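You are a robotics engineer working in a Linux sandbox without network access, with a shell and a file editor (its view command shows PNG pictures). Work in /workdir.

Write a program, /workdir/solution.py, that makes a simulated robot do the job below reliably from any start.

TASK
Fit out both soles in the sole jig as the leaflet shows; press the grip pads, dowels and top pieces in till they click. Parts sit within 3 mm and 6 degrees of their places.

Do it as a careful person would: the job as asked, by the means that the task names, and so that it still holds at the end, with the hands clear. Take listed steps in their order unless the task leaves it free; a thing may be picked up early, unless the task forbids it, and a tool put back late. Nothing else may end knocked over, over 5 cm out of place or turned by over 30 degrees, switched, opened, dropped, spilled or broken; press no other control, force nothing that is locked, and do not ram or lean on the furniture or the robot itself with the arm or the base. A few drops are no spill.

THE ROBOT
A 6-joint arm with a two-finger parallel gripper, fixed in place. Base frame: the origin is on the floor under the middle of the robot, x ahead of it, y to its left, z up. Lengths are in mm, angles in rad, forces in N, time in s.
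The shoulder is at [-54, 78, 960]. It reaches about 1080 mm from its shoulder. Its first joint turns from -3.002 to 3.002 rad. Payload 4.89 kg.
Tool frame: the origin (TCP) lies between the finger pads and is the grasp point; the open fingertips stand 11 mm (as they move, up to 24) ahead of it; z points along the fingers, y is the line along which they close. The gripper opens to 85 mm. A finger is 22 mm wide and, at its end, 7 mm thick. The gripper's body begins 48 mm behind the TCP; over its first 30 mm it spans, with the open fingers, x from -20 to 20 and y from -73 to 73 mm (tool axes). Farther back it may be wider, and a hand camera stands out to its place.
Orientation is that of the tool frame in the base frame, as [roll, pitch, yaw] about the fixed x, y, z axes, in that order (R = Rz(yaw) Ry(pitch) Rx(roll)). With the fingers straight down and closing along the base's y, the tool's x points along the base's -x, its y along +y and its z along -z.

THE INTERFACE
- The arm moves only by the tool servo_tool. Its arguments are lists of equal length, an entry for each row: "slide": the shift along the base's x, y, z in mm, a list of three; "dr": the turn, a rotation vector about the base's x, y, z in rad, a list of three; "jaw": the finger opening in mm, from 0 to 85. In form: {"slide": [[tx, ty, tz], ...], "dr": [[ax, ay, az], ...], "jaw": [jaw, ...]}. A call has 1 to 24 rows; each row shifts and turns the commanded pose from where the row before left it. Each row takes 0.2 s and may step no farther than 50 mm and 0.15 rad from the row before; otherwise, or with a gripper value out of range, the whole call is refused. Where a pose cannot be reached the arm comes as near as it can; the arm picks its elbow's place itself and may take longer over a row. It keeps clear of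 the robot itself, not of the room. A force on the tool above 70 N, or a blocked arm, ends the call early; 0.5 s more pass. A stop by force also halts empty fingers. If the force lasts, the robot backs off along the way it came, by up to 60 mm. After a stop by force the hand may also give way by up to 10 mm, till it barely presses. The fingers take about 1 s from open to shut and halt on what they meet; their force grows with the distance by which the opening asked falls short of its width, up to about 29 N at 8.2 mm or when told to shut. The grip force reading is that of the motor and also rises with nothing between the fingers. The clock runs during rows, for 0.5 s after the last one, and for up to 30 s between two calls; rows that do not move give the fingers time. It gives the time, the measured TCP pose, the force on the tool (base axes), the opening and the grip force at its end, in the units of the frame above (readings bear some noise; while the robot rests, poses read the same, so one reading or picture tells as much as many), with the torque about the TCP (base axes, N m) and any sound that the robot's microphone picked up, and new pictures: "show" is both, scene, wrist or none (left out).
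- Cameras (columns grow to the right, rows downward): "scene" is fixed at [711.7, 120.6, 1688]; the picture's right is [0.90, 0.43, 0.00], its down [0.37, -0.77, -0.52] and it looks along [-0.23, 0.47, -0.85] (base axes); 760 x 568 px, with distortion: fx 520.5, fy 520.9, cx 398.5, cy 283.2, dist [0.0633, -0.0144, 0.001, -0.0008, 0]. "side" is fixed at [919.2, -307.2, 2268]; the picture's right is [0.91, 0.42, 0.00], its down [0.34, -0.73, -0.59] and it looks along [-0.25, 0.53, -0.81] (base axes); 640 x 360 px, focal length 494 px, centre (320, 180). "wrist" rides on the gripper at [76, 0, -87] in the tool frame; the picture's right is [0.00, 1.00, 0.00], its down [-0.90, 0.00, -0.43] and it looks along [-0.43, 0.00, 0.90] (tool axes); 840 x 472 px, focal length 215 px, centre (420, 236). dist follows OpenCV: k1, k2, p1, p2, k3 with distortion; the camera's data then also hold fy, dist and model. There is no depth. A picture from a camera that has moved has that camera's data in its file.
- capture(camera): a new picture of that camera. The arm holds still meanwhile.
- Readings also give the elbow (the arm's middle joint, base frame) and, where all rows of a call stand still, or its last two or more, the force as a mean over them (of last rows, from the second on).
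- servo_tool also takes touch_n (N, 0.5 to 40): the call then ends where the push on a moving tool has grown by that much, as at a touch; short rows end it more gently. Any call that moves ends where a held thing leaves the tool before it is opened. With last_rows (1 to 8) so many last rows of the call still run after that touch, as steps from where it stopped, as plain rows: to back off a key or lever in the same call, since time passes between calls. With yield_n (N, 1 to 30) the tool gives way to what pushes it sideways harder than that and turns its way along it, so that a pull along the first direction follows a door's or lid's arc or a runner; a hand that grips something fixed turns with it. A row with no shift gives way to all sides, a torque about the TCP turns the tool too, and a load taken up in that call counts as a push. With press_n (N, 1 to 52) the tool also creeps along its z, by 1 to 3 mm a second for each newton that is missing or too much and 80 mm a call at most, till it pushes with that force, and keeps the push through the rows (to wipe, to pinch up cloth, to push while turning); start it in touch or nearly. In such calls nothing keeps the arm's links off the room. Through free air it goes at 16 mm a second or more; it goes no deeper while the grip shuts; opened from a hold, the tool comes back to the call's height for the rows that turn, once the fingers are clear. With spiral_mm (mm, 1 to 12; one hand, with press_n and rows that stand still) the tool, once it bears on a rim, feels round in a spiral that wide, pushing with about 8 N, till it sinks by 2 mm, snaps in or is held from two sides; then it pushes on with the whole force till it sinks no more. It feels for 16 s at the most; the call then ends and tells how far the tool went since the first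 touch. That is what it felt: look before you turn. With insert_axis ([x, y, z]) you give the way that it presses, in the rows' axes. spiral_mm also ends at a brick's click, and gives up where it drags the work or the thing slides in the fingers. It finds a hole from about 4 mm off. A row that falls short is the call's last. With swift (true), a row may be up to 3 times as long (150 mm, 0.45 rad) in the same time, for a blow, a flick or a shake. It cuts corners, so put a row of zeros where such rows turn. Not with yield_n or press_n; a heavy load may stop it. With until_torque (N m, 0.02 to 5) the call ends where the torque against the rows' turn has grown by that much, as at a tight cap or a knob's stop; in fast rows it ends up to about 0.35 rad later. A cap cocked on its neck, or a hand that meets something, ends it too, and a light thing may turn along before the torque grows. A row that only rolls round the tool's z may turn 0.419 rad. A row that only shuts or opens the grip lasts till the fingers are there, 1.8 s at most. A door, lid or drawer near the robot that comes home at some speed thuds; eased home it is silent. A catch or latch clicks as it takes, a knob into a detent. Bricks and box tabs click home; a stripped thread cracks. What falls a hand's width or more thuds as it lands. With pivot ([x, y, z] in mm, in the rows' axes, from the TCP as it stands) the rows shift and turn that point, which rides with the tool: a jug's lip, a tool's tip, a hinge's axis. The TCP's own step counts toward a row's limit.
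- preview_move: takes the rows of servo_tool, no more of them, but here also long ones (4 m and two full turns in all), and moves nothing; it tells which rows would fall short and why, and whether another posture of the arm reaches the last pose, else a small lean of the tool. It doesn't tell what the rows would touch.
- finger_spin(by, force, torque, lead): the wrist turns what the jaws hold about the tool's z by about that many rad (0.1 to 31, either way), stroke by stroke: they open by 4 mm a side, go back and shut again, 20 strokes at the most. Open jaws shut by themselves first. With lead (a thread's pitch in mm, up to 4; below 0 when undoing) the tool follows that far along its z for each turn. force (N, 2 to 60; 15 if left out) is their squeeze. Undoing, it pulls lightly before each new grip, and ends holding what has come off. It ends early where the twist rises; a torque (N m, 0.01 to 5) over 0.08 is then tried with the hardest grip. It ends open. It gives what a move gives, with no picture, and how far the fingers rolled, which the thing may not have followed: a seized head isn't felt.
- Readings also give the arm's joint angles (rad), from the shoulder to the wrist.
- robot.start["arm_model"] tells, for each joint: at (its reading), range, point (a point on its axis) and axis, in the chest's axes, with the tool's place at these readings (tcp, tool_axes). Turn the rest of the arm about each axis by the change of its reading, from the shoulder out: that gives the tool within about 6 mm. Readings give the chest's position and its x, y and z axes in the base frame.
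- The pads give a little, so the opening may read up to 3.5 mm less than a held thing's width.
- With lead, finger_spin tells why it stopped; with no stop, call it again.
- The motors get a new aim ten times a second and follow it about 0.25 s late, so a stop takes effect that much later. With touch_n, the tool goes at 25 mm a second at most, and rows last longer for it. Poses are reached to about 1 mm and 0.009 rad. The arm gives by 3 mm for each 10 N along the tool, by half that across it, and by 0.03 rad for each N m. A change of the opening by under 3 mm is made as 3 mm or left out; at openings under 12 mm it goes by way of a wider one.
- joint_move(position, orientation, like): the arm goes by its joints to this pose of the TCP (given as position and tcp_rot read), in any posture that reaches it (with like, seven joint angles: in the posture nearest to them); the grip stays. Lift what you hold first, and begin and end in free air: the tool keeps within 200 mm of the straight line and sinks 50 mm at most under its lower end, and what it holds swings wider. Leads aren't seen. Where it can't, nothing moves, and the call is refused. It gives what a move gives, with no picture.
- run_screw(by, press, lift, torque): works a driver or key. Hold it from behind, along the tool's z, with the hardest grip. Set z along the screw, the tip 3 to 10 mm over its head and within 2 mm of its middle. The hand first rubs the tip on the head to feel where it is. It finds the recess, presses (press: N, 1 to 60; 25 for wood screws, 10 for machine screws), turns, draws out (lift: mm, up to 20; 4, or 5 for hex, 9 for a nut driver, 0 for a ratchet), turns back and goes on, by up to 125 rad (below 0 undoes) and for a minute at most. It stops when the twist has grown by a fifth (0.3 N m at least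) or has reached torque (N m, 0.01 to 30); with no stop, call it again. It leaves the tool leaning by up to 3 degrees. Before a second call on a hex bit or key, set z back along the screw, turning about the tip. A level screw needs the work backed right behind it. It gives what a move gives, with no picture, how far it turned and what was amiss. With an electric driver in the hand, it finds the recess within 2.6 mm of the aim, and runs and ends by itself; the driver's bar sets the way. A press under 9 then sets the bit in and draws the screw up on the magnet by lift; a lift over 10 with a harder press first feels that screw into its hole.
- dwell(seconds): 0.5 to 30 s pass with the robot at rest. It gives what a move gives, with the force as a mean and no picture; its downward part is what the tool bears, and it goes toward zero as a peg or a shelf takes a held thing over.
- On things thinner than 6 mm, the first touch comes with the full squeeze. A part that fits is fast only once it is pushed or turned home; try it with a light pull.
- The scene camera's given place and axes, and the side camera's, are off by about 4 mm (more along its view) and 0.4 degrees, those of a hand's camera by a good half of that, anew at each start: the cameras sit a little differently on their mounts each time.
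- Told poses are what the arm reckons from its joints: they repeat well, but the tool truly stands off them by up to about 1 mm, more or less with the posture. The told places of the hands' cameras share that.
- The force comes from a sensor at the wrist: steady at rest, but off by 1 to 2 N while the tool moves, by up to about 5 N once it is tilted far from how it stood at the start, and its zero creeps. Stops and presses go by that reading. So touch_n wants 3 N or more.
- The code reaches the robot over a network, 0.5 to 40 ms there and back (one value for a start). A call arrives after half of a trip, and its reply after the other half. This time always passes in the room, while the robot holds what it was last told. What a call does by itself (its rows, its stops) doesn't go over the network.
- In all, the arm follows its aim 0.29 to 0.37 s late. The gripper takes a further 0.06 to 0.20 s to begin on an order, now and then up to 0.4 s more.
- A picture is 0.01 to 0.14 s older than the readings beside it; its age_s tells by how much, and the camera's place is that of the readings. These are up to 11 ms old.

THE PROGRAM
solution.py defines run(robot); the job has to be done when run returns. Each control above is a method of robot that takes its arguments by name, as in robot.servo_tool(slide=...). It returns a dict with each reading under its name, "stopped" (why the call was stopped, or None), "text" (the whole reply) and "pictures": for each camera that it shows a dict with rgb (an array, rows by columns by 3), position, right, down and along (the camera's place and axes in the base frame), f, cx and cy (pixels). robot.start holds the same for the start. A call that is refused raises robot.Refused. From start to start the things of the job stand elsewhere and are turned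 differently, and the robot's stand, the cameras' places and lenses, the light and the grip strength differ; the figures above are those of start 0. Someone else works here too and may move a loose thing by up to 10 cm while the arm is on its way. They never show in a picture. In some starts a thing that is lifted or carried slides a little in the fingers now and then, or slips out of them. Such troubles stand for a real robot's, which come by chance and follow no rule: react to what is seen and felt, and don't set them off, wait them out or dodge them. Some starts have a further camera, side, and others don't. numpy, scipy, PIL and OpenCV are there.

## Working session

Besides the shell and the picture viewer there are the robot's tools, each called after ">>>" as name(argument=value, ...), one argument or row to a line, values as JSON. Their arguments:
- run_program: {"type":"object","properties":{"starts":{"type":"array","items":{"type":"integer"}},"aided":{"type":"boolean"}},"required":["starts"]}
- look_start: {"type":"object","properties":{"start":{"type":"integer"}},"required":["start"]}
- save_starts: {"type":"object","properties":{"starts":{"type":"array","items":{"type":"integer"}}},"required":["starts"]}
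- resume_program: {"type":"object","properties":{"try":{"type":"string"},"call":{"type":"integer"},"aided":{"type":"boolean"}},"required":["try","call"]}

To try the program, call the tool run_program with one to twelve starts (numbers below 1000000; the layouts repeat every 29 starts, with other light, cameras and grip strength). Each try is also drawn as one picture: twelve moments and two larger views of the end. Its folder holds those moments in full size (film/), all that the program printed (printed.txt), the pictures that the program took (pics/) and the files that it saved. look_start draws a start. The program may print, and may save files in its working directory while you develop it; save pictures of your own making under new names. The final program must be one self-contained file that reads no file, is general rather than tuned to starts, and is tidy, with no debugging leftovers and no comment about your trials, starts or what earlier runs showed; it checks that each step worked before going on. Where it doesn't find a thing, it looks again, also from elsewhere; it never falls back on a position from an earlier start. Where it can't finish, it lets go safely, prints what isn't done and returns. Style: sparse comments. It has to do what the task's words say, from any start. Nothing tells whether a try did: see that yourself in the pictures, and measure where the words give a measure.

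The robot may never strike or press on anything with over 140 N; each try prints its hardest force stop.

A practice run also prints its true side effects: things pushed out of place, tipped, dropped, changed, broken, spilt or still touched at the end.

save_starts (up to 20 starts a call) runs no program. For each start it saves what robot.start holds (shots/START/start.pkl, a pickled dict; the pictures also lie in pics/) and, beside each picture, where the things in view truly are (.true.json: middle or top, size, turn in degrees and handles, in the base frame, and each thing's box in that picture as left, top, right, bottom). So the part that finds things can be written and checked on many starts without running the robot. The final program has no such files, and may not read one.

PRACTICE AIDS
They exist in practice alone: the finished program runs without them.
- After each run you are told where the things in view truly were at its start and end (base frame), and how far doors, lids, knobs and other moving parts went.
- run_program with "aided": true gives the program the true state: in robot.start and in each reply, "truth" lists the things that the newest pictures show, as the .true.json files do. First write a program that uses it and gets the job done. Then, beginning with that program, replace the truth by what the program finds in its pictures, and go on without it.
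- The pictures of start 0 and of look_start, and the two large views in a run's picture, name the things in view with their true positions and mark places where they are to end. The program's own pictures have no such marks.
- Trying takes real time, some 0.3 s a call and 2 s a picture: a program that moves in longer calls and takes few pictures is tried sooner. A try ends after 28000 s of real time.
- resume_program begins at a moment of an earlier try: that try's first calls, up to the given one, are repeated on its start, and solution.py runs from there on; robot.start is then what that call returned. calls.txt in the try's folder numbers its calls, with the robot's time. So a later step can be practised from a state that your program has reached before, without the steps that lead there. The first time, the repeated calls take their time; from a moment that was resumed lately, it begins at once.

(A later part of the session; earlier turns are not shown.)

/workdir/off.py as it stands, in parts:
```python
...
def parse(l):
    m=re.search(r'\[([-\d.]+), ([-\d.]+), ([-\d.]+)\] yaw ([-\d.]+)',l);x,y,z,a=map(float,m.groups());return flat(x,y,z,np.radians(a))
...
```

>>> run_program(
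  starts=[1001,2002,3003,4004,5005,6006,7007,8008,9009,10010,11011,12012],
  aided=false,
)

```text
start 1001: the program ran to its end; ended at 465 s after 340 calls; force stops 0; side effects: none; picture: runs/050_start1001/film.png
truly, at the start (base frame, mm): left sole middle [193.0, 753.0, 767.0], turned 34.0 degrees; dark heel lift middle [590.0, 345.0, 763.0], turned 53.0 degrees; pale heel lift middle [467.0, 335.0, 763.0], turned 53.0 degrees; tan heel lift middle [640.0, 410.0, 763.0], turned 53.0 degrees; right sole middle [127.0, 850.0, 767.0], turned 34.0 degrees; dark heel lift middle [566.0, 466.0, 763.0], turned 53.0 degrees; pale heel lift middle [663.0, 289.0, 763.0], turned 53.0 degrees; tan heel lift middle [540.0, 280.0, 763.0], turned 53.0 degrees; heel dowel middle [686.0, 351.0, 763.0], turned -37.0 degrees; heel dowel middle [709.0, 381.0, 763.0], turned -37.0 degrees; rubber top piece middle [613.0, 224.0, 764.0], turned 53.0 degrees; grip pad middle [643.0, 513.0, 760.0], turned -37.0 degrees; heel dowel middle [716.0, 328.0, 763.0], turned -37.0 degrees; heel dowel middle [739.0, 358.0, 763.0], turned -37.0 degrees; rubber top piece middle [517.0, 401.0, 764.0], turned 53.0 degrees; grip pad middle [738.0, 441.0, 760.0], turned -37.0 degrees
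truly, at the end (base frame, mm): left sole middle [361.0, 674.0, 767.0], turned 45.0 degrees; dark heel lift middle [390.0, 517.0, 775.0], turned 45.0 degrees; pale heel lift middle [297.0, 609.0, 781.0], turned 45.0 degrees; tan heel lift middle [389.0, 517.0, 787.0], turned 45.0 degrees; right sole middle [454.0, 580.0, 767.0], turned 45.0 degrees; dark heel lift middle [298.0, 610.0, 775.0], turned 45.0 degrees; pale heel lift middle [389.0, 516.0, 781.0], turned 45.0 degrees; tan heel lift middle [297.0, 609.0, 787.0], turned 43.0 degrees; rubber top piece middle [297.0, 610.0, 795.0], turned 43.0 degrees; grip pad middle [400.0, 714.0, 772.0], turned 45.0 degrees; rubber top piece middle [389.0, 517.0, 795.0], turned 45.0 degrees; grip pad middle [494.0, 619.0, 772.0], turned 45.0 degrees; leaflet middle [683.0, 787.0, 873.0], turned -34.0 degrees; heel parts board middle [616.0, 379.0, 750.0], turned -37.0 degrees; sole rest middle [158.0, 800.0, 751.0], turned -56.0 degrees

start 2002: the program ran to its end; ended at 475 s after 345 calls; force stops 0; side effects: none; picture: runs/050_start2002/film.png
truly, at the start (base frame, mm): left sole middle [246.0, 777.0, 767.0], turned 16.0 degrees; dark heel lift middle [650.0, 378.0, 763.0], turned 42.0 degrees; pale heel lift middle [528.0, 392.0, 763.0], turned 42.0 degrees; tan heel lift middle [711.0, 433.0, 763.0], turned 42.0 degrees; right sole middle [213.0, 890.0, 767.0], turned 16.0 degrees; dark heel lift middle [650.0, 501.0, 763.0], turned 42.0 degrees; pale heel lift middle [711.0, 309.0, 763.0], turned 42.0 degrees; tan heel lift middle [589.0, 323.0, 763.0], turned 42.0 degrees; heel dowel middle [746.0, 365.0, 763.0], turned -48.0 degrees; heel dowel middle [774.0, 391.0, 763.0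], turned -48.0 degrees; rubber top piece middle [650.0, 255.0, 764.0], turned 42.0 degrees; grip pad middle [734.0, 533.0, 760.0], turned -48.0 degrees; heel dowel middle [771.0, 337.0, 763.0], turned -48.0 degrees; heel dowel middle [799.0, 362.0, 763.0], turned -48.0 degrees; rubber top piece middle [589.0, 447.0, 764.0], turned 42.0 degrees; grip pad middle [814.0, 444.0, 760.0], turned -48.0 degrees
truly, at the end (base frame, mm): left sole middle [432.0, 673.0, 767.0], turned 45.0 degrees; dark heel lift middle [369.0, 608.0, 775.0], turned 45.0 degrees; pale heel lift middle [461.0, 517.0, 781.0], turned 45.0 degrees; tan heel lift middle [462.0, 516.0, 787.0], turned 45.0 degrees; right sole middle [526.0, 580.0, 767.0], turned 45.0 degrees; dark heel lift middle [462.0, 517.0, 775.0], turned 45.0 degrees; pale heel lift middle [369.0, 608.0, 781.0], turned 46.0 degrees; tan heel lift middle [369.0, 608.0, 787.0], turned 46.0 degrees; rubber top piece middle [369.0, 608.0, 795.0], turned 46.0 degrees; grip pad middle [566.0, 619.0, 772.0], turned 45.0 degrees; rubber top piece middle [462.0, 517.0, 795.0], turned 45.0 degrees; grip pad middle [470.0, 713.0, 772.0], turned -135.0 degrees; leaflet middle [767.0, 774.0, 873.0], turned -54.0 degrees; heel parts board middle [682.0, 406.0, 750.0], turned -48.0 degrees
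grip pad on the left sole: stopped in row 4: the held thing left the tool; trying again

start 3003: the program ran to its end; ended at 461 s after 343 calls; force stops 0; side effects: none; picture: runs/050_start3003/film.png
truly, at the start (base frame, mm): left sole middle [194.0, 781.0, 767.0], turned 64.0 degrees; dark heel lift middle [573.0, 341.0, 763.0], turned 50.0 degrees; pale heel lift middle [450.0, 337.0, 763.0], turned 50.0 degrees; tan heel lift middle [625.0, 404.0, 763.0], turned 50.0 degrees; right sole middle [89.0, 833.0, 767.0], turned 64.0 degrees; dark heel lift middle [554.0, 463.0, 763.0], turned 50.0 degrees; pale heel lift middle [644.0, 283.0, 763.0], turned 50.0 degrees; tan heel lift middle [521.0, 278.0, 763.0], turned 50.0 degrees; heel dowel middle [669.0, 343.0, 763.0], turned -40.0 degrees; heel dowel middle [693.0, 373.0, 763.0], turned -40.0 degrees; rubber top piece middle [592.0, 219.0, 764.0], turned 50.0 degrees; grip pad middle [632.0, 507.0, 760.0], turned -40.0 degrees; heel dowel middle [699.0, 319.0, 763.0], turned -40.0 degrees; heel dowel middle [723.0, 348.0, 763.0], turned -40.0 degrees; rubber top piece middle [502.0, 400.0, 764.0], turned 50.0 degrees; grip pad middle [725.0, 431.0, 760.0], turned -40.0 degrees
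truly, at the end (base frame, mm): left sole middle [361.0, 673.0, 767.0], turned 45.0 degrees; dark heel lift middle [390.0, 517.0, 775.0], turned 45.0 degrees; pale heel lift middle [390.0, 516.0, 781.0], turned 45.0 degrees; tan heel lift middle [390.0, 517.0, 787.0], turned 45.0 degrees; right sole middle [455.0, 580.0, 767.0], turned 45.0 degrees; dark heel lift middle [298.0, 608.0, 775.0], turned 45.0 degrees; pale heel lift middle [298.0, 609.0, 781.0], turned 45.0 degrees; tan heel lift middle [297.0, 608.0, 787.0], turned 45.0 degrees; rubber top piece middle [298.0, 608.0, 795.0], turned 45.0 degrees; grip pad middle [400.0, 713.0, 772.0], turned 45.0 degrees; rubber top piece middle [390.0, 516.0, 795.0], turned 45.0 degrees; grip pad middle [494.0, 619.0, 772.0], turned 45.0 degrees; leaflet middle [615.0, 828.0, 873.0], turned -36.0 degrees; heel parts board middle [600.0, 374.0, 750.0], turned -40.0 degrees

start 4004: the program ran to its end; ended at 566 s after 422 calls; force stops 0; side effects: none; picture: runs/050_start4004/film.png
truly, at the start (base frame, mm): left sole middle [214.0, 827.0, 767.0], turned 41.0 degrees; dark heel lift middle [660.0, 395.0, 763.0], turned 46.0 degrees; pale heel lift middle [537.0, 399.0, 763.0], turned 46.0 degrees; tan heel lift middle [717.0, 454.0, 763.0], turned 46.0 degrees; right sole middle [136.0, 916.0, 767.0], turned 41.0 degrees; dark heel lift middle [651.0, 518.0, 763.0], turned 46.0 degrees; pale heel lift middle [727.0, 331.0, 763.0], turned 46.0 degrees; tan heel lift middle [603.0, 336.0, 763.0], turned 46.0 degrees; heel dowel middle [757.0, 390.0, 763.0], turned -44.0 degrees; heel dowel middle [783.0, 417.0, 763.0], turned -44.0 degrees; rubber top piece middle [670.0, 272.0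, 764.0], turned 46.0 degrees; grip pad middle [732.0, 556.0, 760.0], turned -44.0 degrees; heel dowel middle [784.0, 364.0, 763.0], turned -44.0 degrees; heel dowel middle [810.0, 391.0, 763.0], turned -44.0 degrees; rubber top piece middle [594.0, 459.0, 764.0], turned 46.0 degrees; grip pad middle [818.0, 473.0, 760.0], turned -44.0 degrees
truly, at the end (base frame, mm): left sole middle [396.0, 709.0, 767.0], turned 45.0 degrees; dark heel lift middle [333.0, 645.0, 775.0], turned 45.0 degrees; pale heel lift middle [333.0, 645.0, 781.0], turned 45.0 degrees; tan heel lift middle [425.0, 553.0, 787.0], turned 45.0 degrees; right sole middle [490.0, 616.0, 767.0], turned 45.0 degrees; dark heel lift middle [425.0, 553.0, 775.0], turned 44.0 degrees; pale heel lift middle [425.0, 553.0, 781.0], turned 45.0 degrees; tan heel lift middle [333.0, 644.0, 787.0], turned 45.0 degrees; rubber top piece middle [424.0, 553.0, 795.0], turned 45.0 degrees; grip pad middle [435.0, 749.0, 772.0], turned 45.0 degrees; rubber top piece middle [333.0, 645.0, 795.0], turned 45.0 degrees; grip pad middle [530.0, 654.0, 772.0], turned 45.0 degrees; leaflet middle [596.0, 898.0, 873.0], turned -50.0 degrees; heel parts board middle [690.0, 426.0, 750.0], turned -44.0 degrees
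dowel on the right sole: stopped in row 3: the held thing left the tool; trying again
dowel on the right sole: it has to be laid in the open first; trying again
dowel on the right sole: the grip missed; trying again

start 5005: the program ran to its end; ended at 460 s after 326 calls; force stops 0; side effects: none; picture: runs/050_start5005/film.png
truly, at the start (base frame, mm): left sole middle [183.0, 808.0, 767.0], turned 32.0 degrees; dark heel lift middle [538.0, 369.0, 763.0], turned 49.0 degrees; pale heel lift middle [414.0, 368.0, 763.0], turned 49.0 degrees; tan heel lift middle [592.0, 431.0, 763.0], turned 49.0 degrees; right sole middle [121.0, 908.0, 767.0], turned 32.0 degrees; dark heel lift middle [523.0, 492.0, 763.0], turned 49.0 degrees; pale heel lift middle [607.0, 308.0, 763.0], turned 49.0 degrees; tan heel lift middle [484.0, 308.0, 763.0], turned 49.0 degrees; heel dowel middle [634.0, 368.0, 763.0], turned -41.0 degrees; heel dowel middle [659.0, 397.0, 763.0], turned -41.0 degrees; rubber top piece middle [553.0, 247.0, 764.0], turned 49.0 degrees; grip pad middle [602.0, 534.0, 760.0], turned -41.0 degrees; heel dowel middle [663.0, 343.0, 763.0], turned -41.0 degrees; heel dowel middle [688.0, 372.0, 763.0], turned -41.0 degrees; rubber top piece middle [469.0, 430.0, 764.0], turned 49.0 degrees; grip pad middle [692.0, 454.0, 760.0], turned -41.0 degrees
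truly, at the end (base frame, mm): left sole middle [325.0, 709.0, 767.0], turned 45.0 degrees; dark heel lift middle [354.0, 553.0, 775.0], turned 45.0 degrees; pale heel lift middle [261.0, 644.0, 781.0], turned 44.0 degrees; tan heel lift middle [262.0, 644.0, 787.0], turned 44.0 degrees; right sole middle [419.0, 615.0, 767.0], turned 45.0 degrees; dark heel lift middle [262.0, 644.0, 775.0], turned 44.0 degrees; pale heel lift middle [354.0, 552.0, 781.0], turned 45.0 degrees; tan heel lift middle [354.0, 553.0, 787.0], turned 45.0 degrees; rubber top piece middle [261.0, 644.0, 795.0], turned 44.0 degrees; grip pad middle [459.0, 654.0, 772.0], turned 45.0 degrees; rubber top piece middle [354.0, 552.0, 795.0], turned 45.0 degrees; grip pad middle [364.0, 748.0, 772.0], turned 44.0 degrees; leaflet middle [664.0, 808.0, 873.0], turned -48.0 degrees; heel parts board middle [566.0, 401.0, 750.0], turned -41.0 degrees; sole rest middle [150.0, 857.0, 751.0], turned -58.0 degrees

start 6006: the program ran to its end; ended at 442 s after 331 calls; force stops 0; side effects: none; picture: runs/050_start6006/film.png
truly, at the start (base frame, mm): left sole middle [133.0, 764.0, 767.0], turned 45.0 degrees; dark heel lift middle [558.0, 379.0, 763.0], turned 49.0 degrees; pale heel lift middle [435.0, 378.0, 763.0], turned 49.0 degrees; tan heel lift middle [612.0, 441.0, 763.0], turned 49.0 degrees; right sole middle [49.0, 847.0, 767.0], turned 45.0 degrees; dark heel lift middle [543.0, 501.0, 763.0], turned 49.0 degrees; pale heel lift middle [627.0, 318.0, 763.0], turned 49.0 degrees; tan heel lift middle [504.0, 317.0, 763.0], turned 49.0 degrees; heel dowel middle [654.0, 378.0, 763.0], turned -41.0 degrees; heel dowel middle [679.0, 407.0, 763.0],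 turned -41.0 degrees; rubber top piece middle [574.0, 257.0, 764.0], turned 49.0 degrees; grip pad middle [622.0, 543.0, 760.0], turned -41.0 degrees; heel dowel middle [683.0, 353.0, 763.0], turned -41.0 degrees; heel dowel middle [708.0, 382.0, 763.0], turned -41.0 degrees; rubber top piece middle [489.0, 439.0, 764.0], turned 49.0 degrees; grip pad middle [712.0, 465.0, 760.0], turned -41.0 degrees
truly, at the end (base frame, mm): left sole middle [325.0, 709.0, 767.0], turned 44.0 degrees; dark heel lift middle [355.0, 551.0, 775.0], turned 45.0 degrees; pale heel lift middle [261.0, 644.0, 781.0], turned 44.0 degrees; tan heel lift middle [355.0, 551.0, 787.0], turned 47.0 degrees; right sole middle [419.0, 615.0, 767.0], turned 45.0 degrees; dark heel lift middle [261.0, 644.0, 775.0], turned 44.0 degrees; pale heel lift middle [355.0, 551.0, 781.0], turned 45.0 degrees; tan heel lift middle [262.0, 645.0, 787.0], turned 44.0 degrees; heel dowel middle [346.0, 542.0, 779.0], turned -39.0 degrees; rubber top piece middle [355.0, 551.0, 795.0], turned 46.0 degrees; grip pad middle [364.0, 748.0, 772.0], turned 45.0 degrees; heel dowel middle [364.0, 561.0, 779.0], turned -38.0 degrees; rubber top piece middle [261.0, 644.0, 795.0], turned 45.0 degrees; grip pad middle [458.0, 654.0, 772.0], turned 46.0 degrees; leaflet middle [511.0, 924.0, 873.0], turned -46.0 degrees; heel parts board middle [586.0, 411.0, 750.0], turned -41.0 degrees

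start 7007: the program ran to its end; ended at 500 s after 414 calls; force stops 0; side effects: none; picture: runs/050_start7007/film.png
truly, at the start (base frame, mm): left sole middle [214.0, 843.0, 767.0], turned 56.0 degrees; dark heel lift middle [584.0, 391.0, 763.0], turned 46.0 degrees; pale heel lift middle [461.0, 396.0, 763.0], turned 46.0 degrees; tan heel lift middle [641.0, 451.0, 763.0], turned 46.0 degrees; right sole middle [117.0, 909.0, 767.0], turned 56.0 degrees; dark heel lift middle [575.0, 514.0, 763.0], turned 46.0 degrees; pale heel lift middle [651.0, 328.0, 763.0], turned 46.0 degrees; tan heel lift middle [528.0, 332.0, 763.0], turned 46.0 degrees; heel dowel middle [681.0, 386.0, 763.0], turned -44.0 degrees; heel dowel middle [707.0, 414.0, 763.0], turned -44.0 degrees; rubber top piece middle [594.0, 269.0, 764.0], turned 46.0 degrees; grip pad middle [656.0, 553.0, 760.0], turned -44.0 degrees; heel dowel middle [708.0, 360.0, 763.0], turned -44.0 degrees; heel dowel middle [734.0, 388.0, 763.0], turned -44.0 degrees; rubber top piece middle [518.0, 455.0, 764.0], turned 46.0 degrees; grip pad middle [743.0, 470.0, 760.0], turned -44.0 degrees
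truly, at the end (base frame, mm): left sole middle [361.0, 744.0, 767.0], turned 45.0 degrees; dark heel lift middle [389.0, 587.0, 775.0], turned 45.0 degrees; pale heel lift middle [297.0, 679.0, 781.0], turned 45.0 degrees; tan heel lift middle [390.0, 587.0, 787.0], turned 46.0 degrees; right sole middle [454.0, 651.0, 767.0], turned 45.0 degrees; dark heel lift middle [298.0, 679.0, 775.0], turned 45.0 degrees; pale heel lift middle [390.0, 587.0, 781.0], turned 45.0 degrees; tan heel lift middle [297.0, 680.0, 787.0], turned 45.0 degrees; heel dowel middle [288.0, 671.0, 779.0], turned -44.0 degrees; heel dowel middle [381.0, 578.0, 779.0], turned -43.0 degrees; rubber top piece middle [390.0, 587.0, 795.0], turned 45.0 degrees; grip pad middle [400.0, 784.0, 772.0], turned 44.0 degrees; heel dowel middle [307.0, 689.0, 779.0], turned -44.0 degrees; heel dowel middle [399.0, 596.0, 779.0], turned -44.0 degrees; rubber top piece middle [298.0, 680.0, 795.0], turned 45.0 degrees; grip pad middle [494.0, 689.0, 772.0], turned 46.0 degrees
dark lift on the right sole: stopped in row 4: the held thing left the tool; trying again

start 8008: the program ran to its end; ended at 435 s after 322 calls; force stops 0; side effects: none; picture: runs/050_start8008/film.png
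truly, at the start (base frame, mm): left sole middle [204.0, 802.0, 767.0], turned 42.0 degrees; dark heel lift middle [541.0, 319.0, 763.0], turned 47.0 degrees; pale heel lift middle [418.0, 322.0, 763.0], turned 47.0 degrees; tan heel lift middle [597.0, 378.0, 763.0], turned 47.0 degrees; right sole middle [125.0, 889.0, 767.0], turned 42.0 degrees; dark heel lift middle [530.0, 442.0, 763.0], turned 47.0 degrees; pale heel lift middle [608.0, 255.0, 763.0], turned 47.0 degrees; tan heel lift middle [484.0, 259.0, 763.0], turned 47.0 degrees; heel dowel middle [637.0, 314.0, 763.0], turned -43.0 degrees; heel dowel middle [663.0, 342.0, 763.0], turned -43.0 degrees; rubber top piece middle [551.0, 196.0, 764.0], turned 47.0 degrees; grip pad middle [611.0, 481.0, 760.0], turned -43.0 degrees; heel dowel middle [665.0, 288.0, 763.0], turned -43.0 degrees; heel dowel middle [691.0, 316.0, 763.0], turned -43.0 degrees; rubber top piece middle [474.0, 382.0, 764.0], turned 47.0 degrees; grip pad middle [699.0, 398.0, 760.0], turned -43.0 degrees
truly, at the end (base frame, mm): left sole middle [325.0, 638.0, 767.0], turned 45.0 degrees; dark heel lift middle [355.0, 481.0, 775.0], turned 45.0 degrees; pale heel lift middle [261.0, 573.0, 781.0], turned 45.0 degrees; tan heel lift middle [355.0, 481.0, 787.0], turned 45.0 degrees; right sole middle [419.0, 545.0, 767.0], turned 45.0 degrees; dark heel lift middle [261.0, 574.0, 775.0], turned 45.0 degrees; pale heel lift middle [355.0, 481.0, 781.0], turned 45.0 degrees; tan heel lift middle [261.0, 573.0, 787.0], turned 45.0 degrees; rubber top piece middle [355.0, 481.0, 795.0], turned 45.0 degrees; grip pad middle [364.0, 677.0, 772.0], turned 44.0 degrees; rubber top piece middle [262.0, 574.0, 795.0], turned 45.0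 degrees; grip pad middle [459.0, 584.0, 772.0], turned 45.0 degrees; leaflet middle [494.0, 870.0, 873.0], turned -47.0 degrees; heel parts board middle [570.0, 350.0, 750.0], turned -43.0 degrees

start 9009: the program ran to its end; ended at 509 s after 371 calls; force stops 0; side effects: none; picture: runs/050_start9009/film.png
truly, at the start (base frame, mm): left sole middle [186.0, 875.0, 767.0], turned 30.0 degrees; dark heel lift middle [558.0, 413.0, 763.0], turned 47.0 degrees; pale heel lift middle [434.0, 416.0, 763.0], turned 47.0 degrees; tan heel lift middle [614.0, 473.0, 763.0], turned 47.0 degrees; right sole middle [126.0, 977.0, 767.0], turned 30.0 degrees; dark heel lift middle [547.0, 536.0, 763.0], turned 47.0 degrees; pale heel lift middle [625.0, 350.0, 763.0], turned 47.0 degrees; tan heel lift middle [501.0, 353.0, 763.0], turned 47.0 degrees; heel dowel middle [654.0, 409.0, 763.0], turned -43.0 degrees; heel dowel middle [680.0, 437.0, 763.0], turned -43.0 degrees; rubber top piece middle [569.0, 290.0, 764.0], turned 47.0 degrees; grip pad middle [628.0, 575.0, 760.0], turned -43.0 degrees; heel dowel middle [682.0, 383.0, 763.0], turned -43.0 degrees; heel dowel middle [708.0, 410.0, 763.0], turned -43.0 degrees; rubber top piece middle [491.0, 476.0, 764.0], turned 47.0 degrees; grip pad middle [715.0, 493.0, 760.0], turned -43.0 degrees
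truly, at the end (base frame, mm): left sole middle [325.0, 709.0, 767.0], turned 45.0 degrees; dark heel lift middle [262.0, 644.0, 775.0], turned 45.0 degrees; pale heel lift middle [262.0, 644.0, 781.0], turned 45.0 degrees; tan heel lift middle [354.0, 552.0, 787.0], turned 45.0 degrees; right sole middle [418.0, 615.0, 767.0], turned 45.0 degrees; dark heel lift middle [354.0, 552.0, 775.0], turned 45.0 degrees; pale heel lift middle [354.0, 552.0, 781.0], turned 45.0 degrees; tan heel lift middle [262.0, 645.0, 787.0], turned 45.0 degrees; heel dowel middle [271.0, 653.0, 779.0], turned -43.0 degrees; heel dowel middle [363.0, 561.0, 780.0], turned 106.0 degrees; rubber top piece middle [262.0, 644.0, 795.0], turned 45.0 degrees; grip pad middle [458.0, 654.0, 772.0], turned 46.0 degrees; heel dowel middle [252.0, 635.0, 779.0], turned -43.0 degrees; heel dowel middle [345.0, 543.0, 779.0], turned -43.0 degrees; rubber top piece middle [354.0, 552.0, 795.0], turned 45.0 degrees; grip pad middle [364.0, 749.0, 772.0], turned 46.0 degrees
dowel on the right sole: stopped in row 3: the held thing left the tool; trying again
dowel on the right sole: the grip missed; trying again

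start 10010: the program ran to its end; ended at 477 s after 339 calls; force stops 0; side effects: none; picture: runs/050_start10010/film.png
truly, at the start (base frame, mm): left sole middle [266.0, 807.0, 767.0], turned 37.0 degrees; dark heel lift middle [644.0, 446.0, 763.0], turned 38.0 degrees; pale heel lift middle [522.0, 468.0, 763.0], turned 38.0 degrees; tan heel lift middle [708.0, 496.0, 763.0], turned 38.0 degrees; right sole middle [195.0, 901.0, 767.0], turned 37.0 degrees; dark heel lift middle [652.0, 569.0, 763.0], turned 38.0 degrees; pale heel lift middle [700.0, 373.0, 763.0], turned 38.0 degrees; tan heel lift middle [579.0, 395.0, 763.0], turned 38.0 degrees; heel dowel middle [738.0, 427.0, 763.0], turned -52.0 degrees; heel dowel middle [768.0, 450.0, 763.0], turned -52.0 degrees; rubber top piece middle [635.0, 323.0, 764.0], turned 38.0 degrees; grip pad middle [738.0, 595.0, 760.0], turned -52.0 degrees; heel dowel middle [761.0, 396.0, 763.0], turned -52.0 degrees; heel dowel middle [791.0, 420.0, 763.0], turned -52.0 degrees; rubber top piece middle [587.0, 518.0, 764.0], turned 38.0 degrees; grip pad middle [812.0, 500.0, 760.0], turned -52.0 degrees
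truly, at the end (base frame, mm): left sole middle [431.0, 744.0, 767.0], turned 45.0 degrees; dark heel lift middle [459.0, 587.0, 775.0], turned 45.0 degrees; pale heel lift middle [368.0, 679.0, 781.0], turned 44.0 degrees; tan heel lift middle [460.0, 588.0, 787.0], turned 45.0 degrees; right sole middle [525.0, 651.0, 767.0], turned 45.0 degrees; dark heel lift middle [368.0, 680.0, 775.0], turned 45.0 degrees; pale heel lift middle [460.0, 588.0, 781.0], turned 45.0 degrees; tan heel lift middle [367.0, 680.0, 787.0], turned 45.0 degrees; rubber top piece middle [368.0, 680.0, 795.0], turned 44.0 degrees; grip pad middle [565.0, 689.0, 772.0], turned 45.0 degrees; heel dowel middle [469.0, 597.0, 779.0], turned -53.0 degrees; heel dowel middle [358.0, 671.0, 779.0], turned -53.0 degrees; rubber top piece middle [459.0, 588.0, 795.0], turned 45.0 degrees; grip pad middle [470.0, 783.0, 772.0], turned 45.0 degrees; leaflet middle [647.0, 931.0, 873.0], turned -49.0 degrees; heel parts board middle [677.0, 472.0, 750.0], turned -52.0 degrees

start 11011: the program ran to its end; ended at 466 s after 331 calls; force stops 0; side effects: none; picture: runs/050_start11011/film.png
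truly, at the start (base frame, mm): left sole middle [116.0, 743.0, 767.0], turned 42.0 degrees; dark heel lift middle [487.0, 363.0, 763.0], turned 39.0 degrees; pale heel lift middle [366.0, 383.0, 763.0], turned 39.0 degrees; tan heel lift middle [551.0, 414.0, 763.0], turned 39.0 degrees; right sole middle [36.0, 830.0, 767.0], turned 42.0 degrees; dark heel lift middle [494.0, 486.0, 763.0], turned 39.0 degrees; pale heel lift middle [545.0, 291.0, 763.0], turned 39.0 degrees; tan heel lift middle [423.0, 312.0, 763.0], turned 39.0 degrees; heel dowel middle [582.0, 345.0, 763.0], turned -51.0 degrees; heel dowel middle [612.0, 369.0, 763.0], turned -51.0 degrees; rubber top piece middle [481.0, 240.0, 764.0], turned 39.0 degrees; grip pad middle [579.0, 514.0, 760.0], turned -51.0 degrees; heel dowel middle [606.0, 316.0, 763.0], turned -51.0 degrees; heel dowel middle [635.0, 340.0, 763.0], turned -51.0 degrees; rubber top piece middle [430.0, 435.0, 764.0], turned 39.0 degrees; grip pad middle [654.0, 420.0, 760.0], turned -51.0 degrees
truly, at the end (base frame, mm): left sole middle [290.0, 674.0, 767.0], turned 45.0 degrees; dark heel lift middle [228.0, 609.0, 775.0], turned 45.0 degrees; pale heel lift middle [226.0, 609.0, 781.0], turned 45.0 degrees; tan heel lift middle [319.0, 517.0, 787.0], turned 45.0 degrees; right sole middle [383.0, 580.0, 767.0], turned 45.0 degrees; dark heel lift middle [318.0, 517.0, 775.0], turned 45.0 degrees; pale heel lift middle [319.0, 517.0, 781.0], turned 45.0 degrees; tan heel lift middle [227.0, 609.0, 787.0], turned 45.0 degrees; rubber top piece middle [227.0, 609.0, 795.0], turned 45.0 degrees; grip pad middle [423.0, 619.0, 772.0], turned 45.0 degrees; rubber top piece middle [318.0, 517.0, 795.0], turned 45.0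 degrees; grip pad middle [329.0, 713.0, 772.0], turned 45.0 degrees; leaflet middle [534.0, 859.0, 873.0], turned -37.0 degrees; heel parts board middle [520.0, 390.0, 750.0], turned -51.0 degrees; sole rest middle [74.0, 785.0, 751.0], turned -48.0 degrees

start 12012: the program ran to its end; ended at 460 s after 317 calls; force stops 0; side effects: none; picture: runs/050_start12012/film.png
truly, at the start (base frame, mm): left sole middle [133.0, 818.0, 767.0], turned 57.0 degrees; dark heel lift middle [571.0, 375.0, 763.0], turned 49.0 degrees; pale heel lift middle [448.0, 373.0, 763.0], turned 49.0 degrees; tan heel lift middle [624.0, 436.0, 763.0], turned 49.0 degrees; right sole middle [34.0, 882.0, 767.0], turned 57.0 degrees; dark heel lift middle [555.0, 497.0, 763.0], turned 49.0 degrees; pale heel lift middle [640.0, 314.0, 763.0], turned 49.0 degrees; tan heel lift middle [517.0, 313.0, 763.0], turned 49.0 degrees; heel dowel middle [667.0, 374.0, 763.0], turned -41.0 degrees; heel dowel middle [692.0, 403.0, 763.0], turned -41.0 degrees; rubber top piece middle [587.0, 252.0, 764.0], turned 49.0 degrees; grip pad middle [634.0, 539.0, 760.0], turned -41.0 degrees; heel dowel middle [696.0, 349.0, 763.0], turned -41.0 degrees; heel dowel middle [721.0, 378.0, 763.0], turned -41.0 degrees; rubber top piece middle [501.0, 435.0, 764.0], turned 49.0 degrees; grip pad middle [725.0, 461.0, 760.0], turned -41.0 degrees
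truly, at the end (base frame, mm): left sole middle [326.0, 709.0, 767.0], turned 44.0 degrees; dark heel lift middle [354.0, 552.0, 775.0], turned 46.0 degrees; pale heel lift middle [355.0, 552.0, 781.0], turned 45.0 degrees; tan heel lift middle [355.0, 551.0, 787.0], turned 45.0 degrees; right sole middle [419.0, 615.0, 767.0], turned 45.0 degrees; dark heel lift middle [262.0, 645.0, 775.0], turned 45.0 degrees; pale heel lift middle [262.0, 644.0, 781.0], turned 44.0 degrees; tan heel lift middle [262.0, 644.0, 787.0], turned 45.0 degrees; rubber top piece middle [354.0, 552.0, 795.0], turned 45.0 degrees; grip pad middle [365.0, 749.0, 772.0], turned 44.0 degrees; rubber top piece middle [262.0, 645.0, 795.0], turned 45.0 degrees; grip pad middle [458.0, 654.0, 772.0], turned 45.0 degrees; leaflet middle [559.0, 864.0, 873.0], turned -43.0 degrees; heel parts board middle [599.0, 407.0, 750.0], turned -41.0 degrees
```

```bash
cd /workdir && cmp solution.py final_v5.py && echo same && python3 -c "import ast,sys; ast.parse(open('solution.py').read()); print('parses')" && wc -l solution.py && grep -nE "open\(|truth|imwrite|pickle|np\.load|np\.save" solution.py
```

```text
same
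parses
1458 solution.py
```

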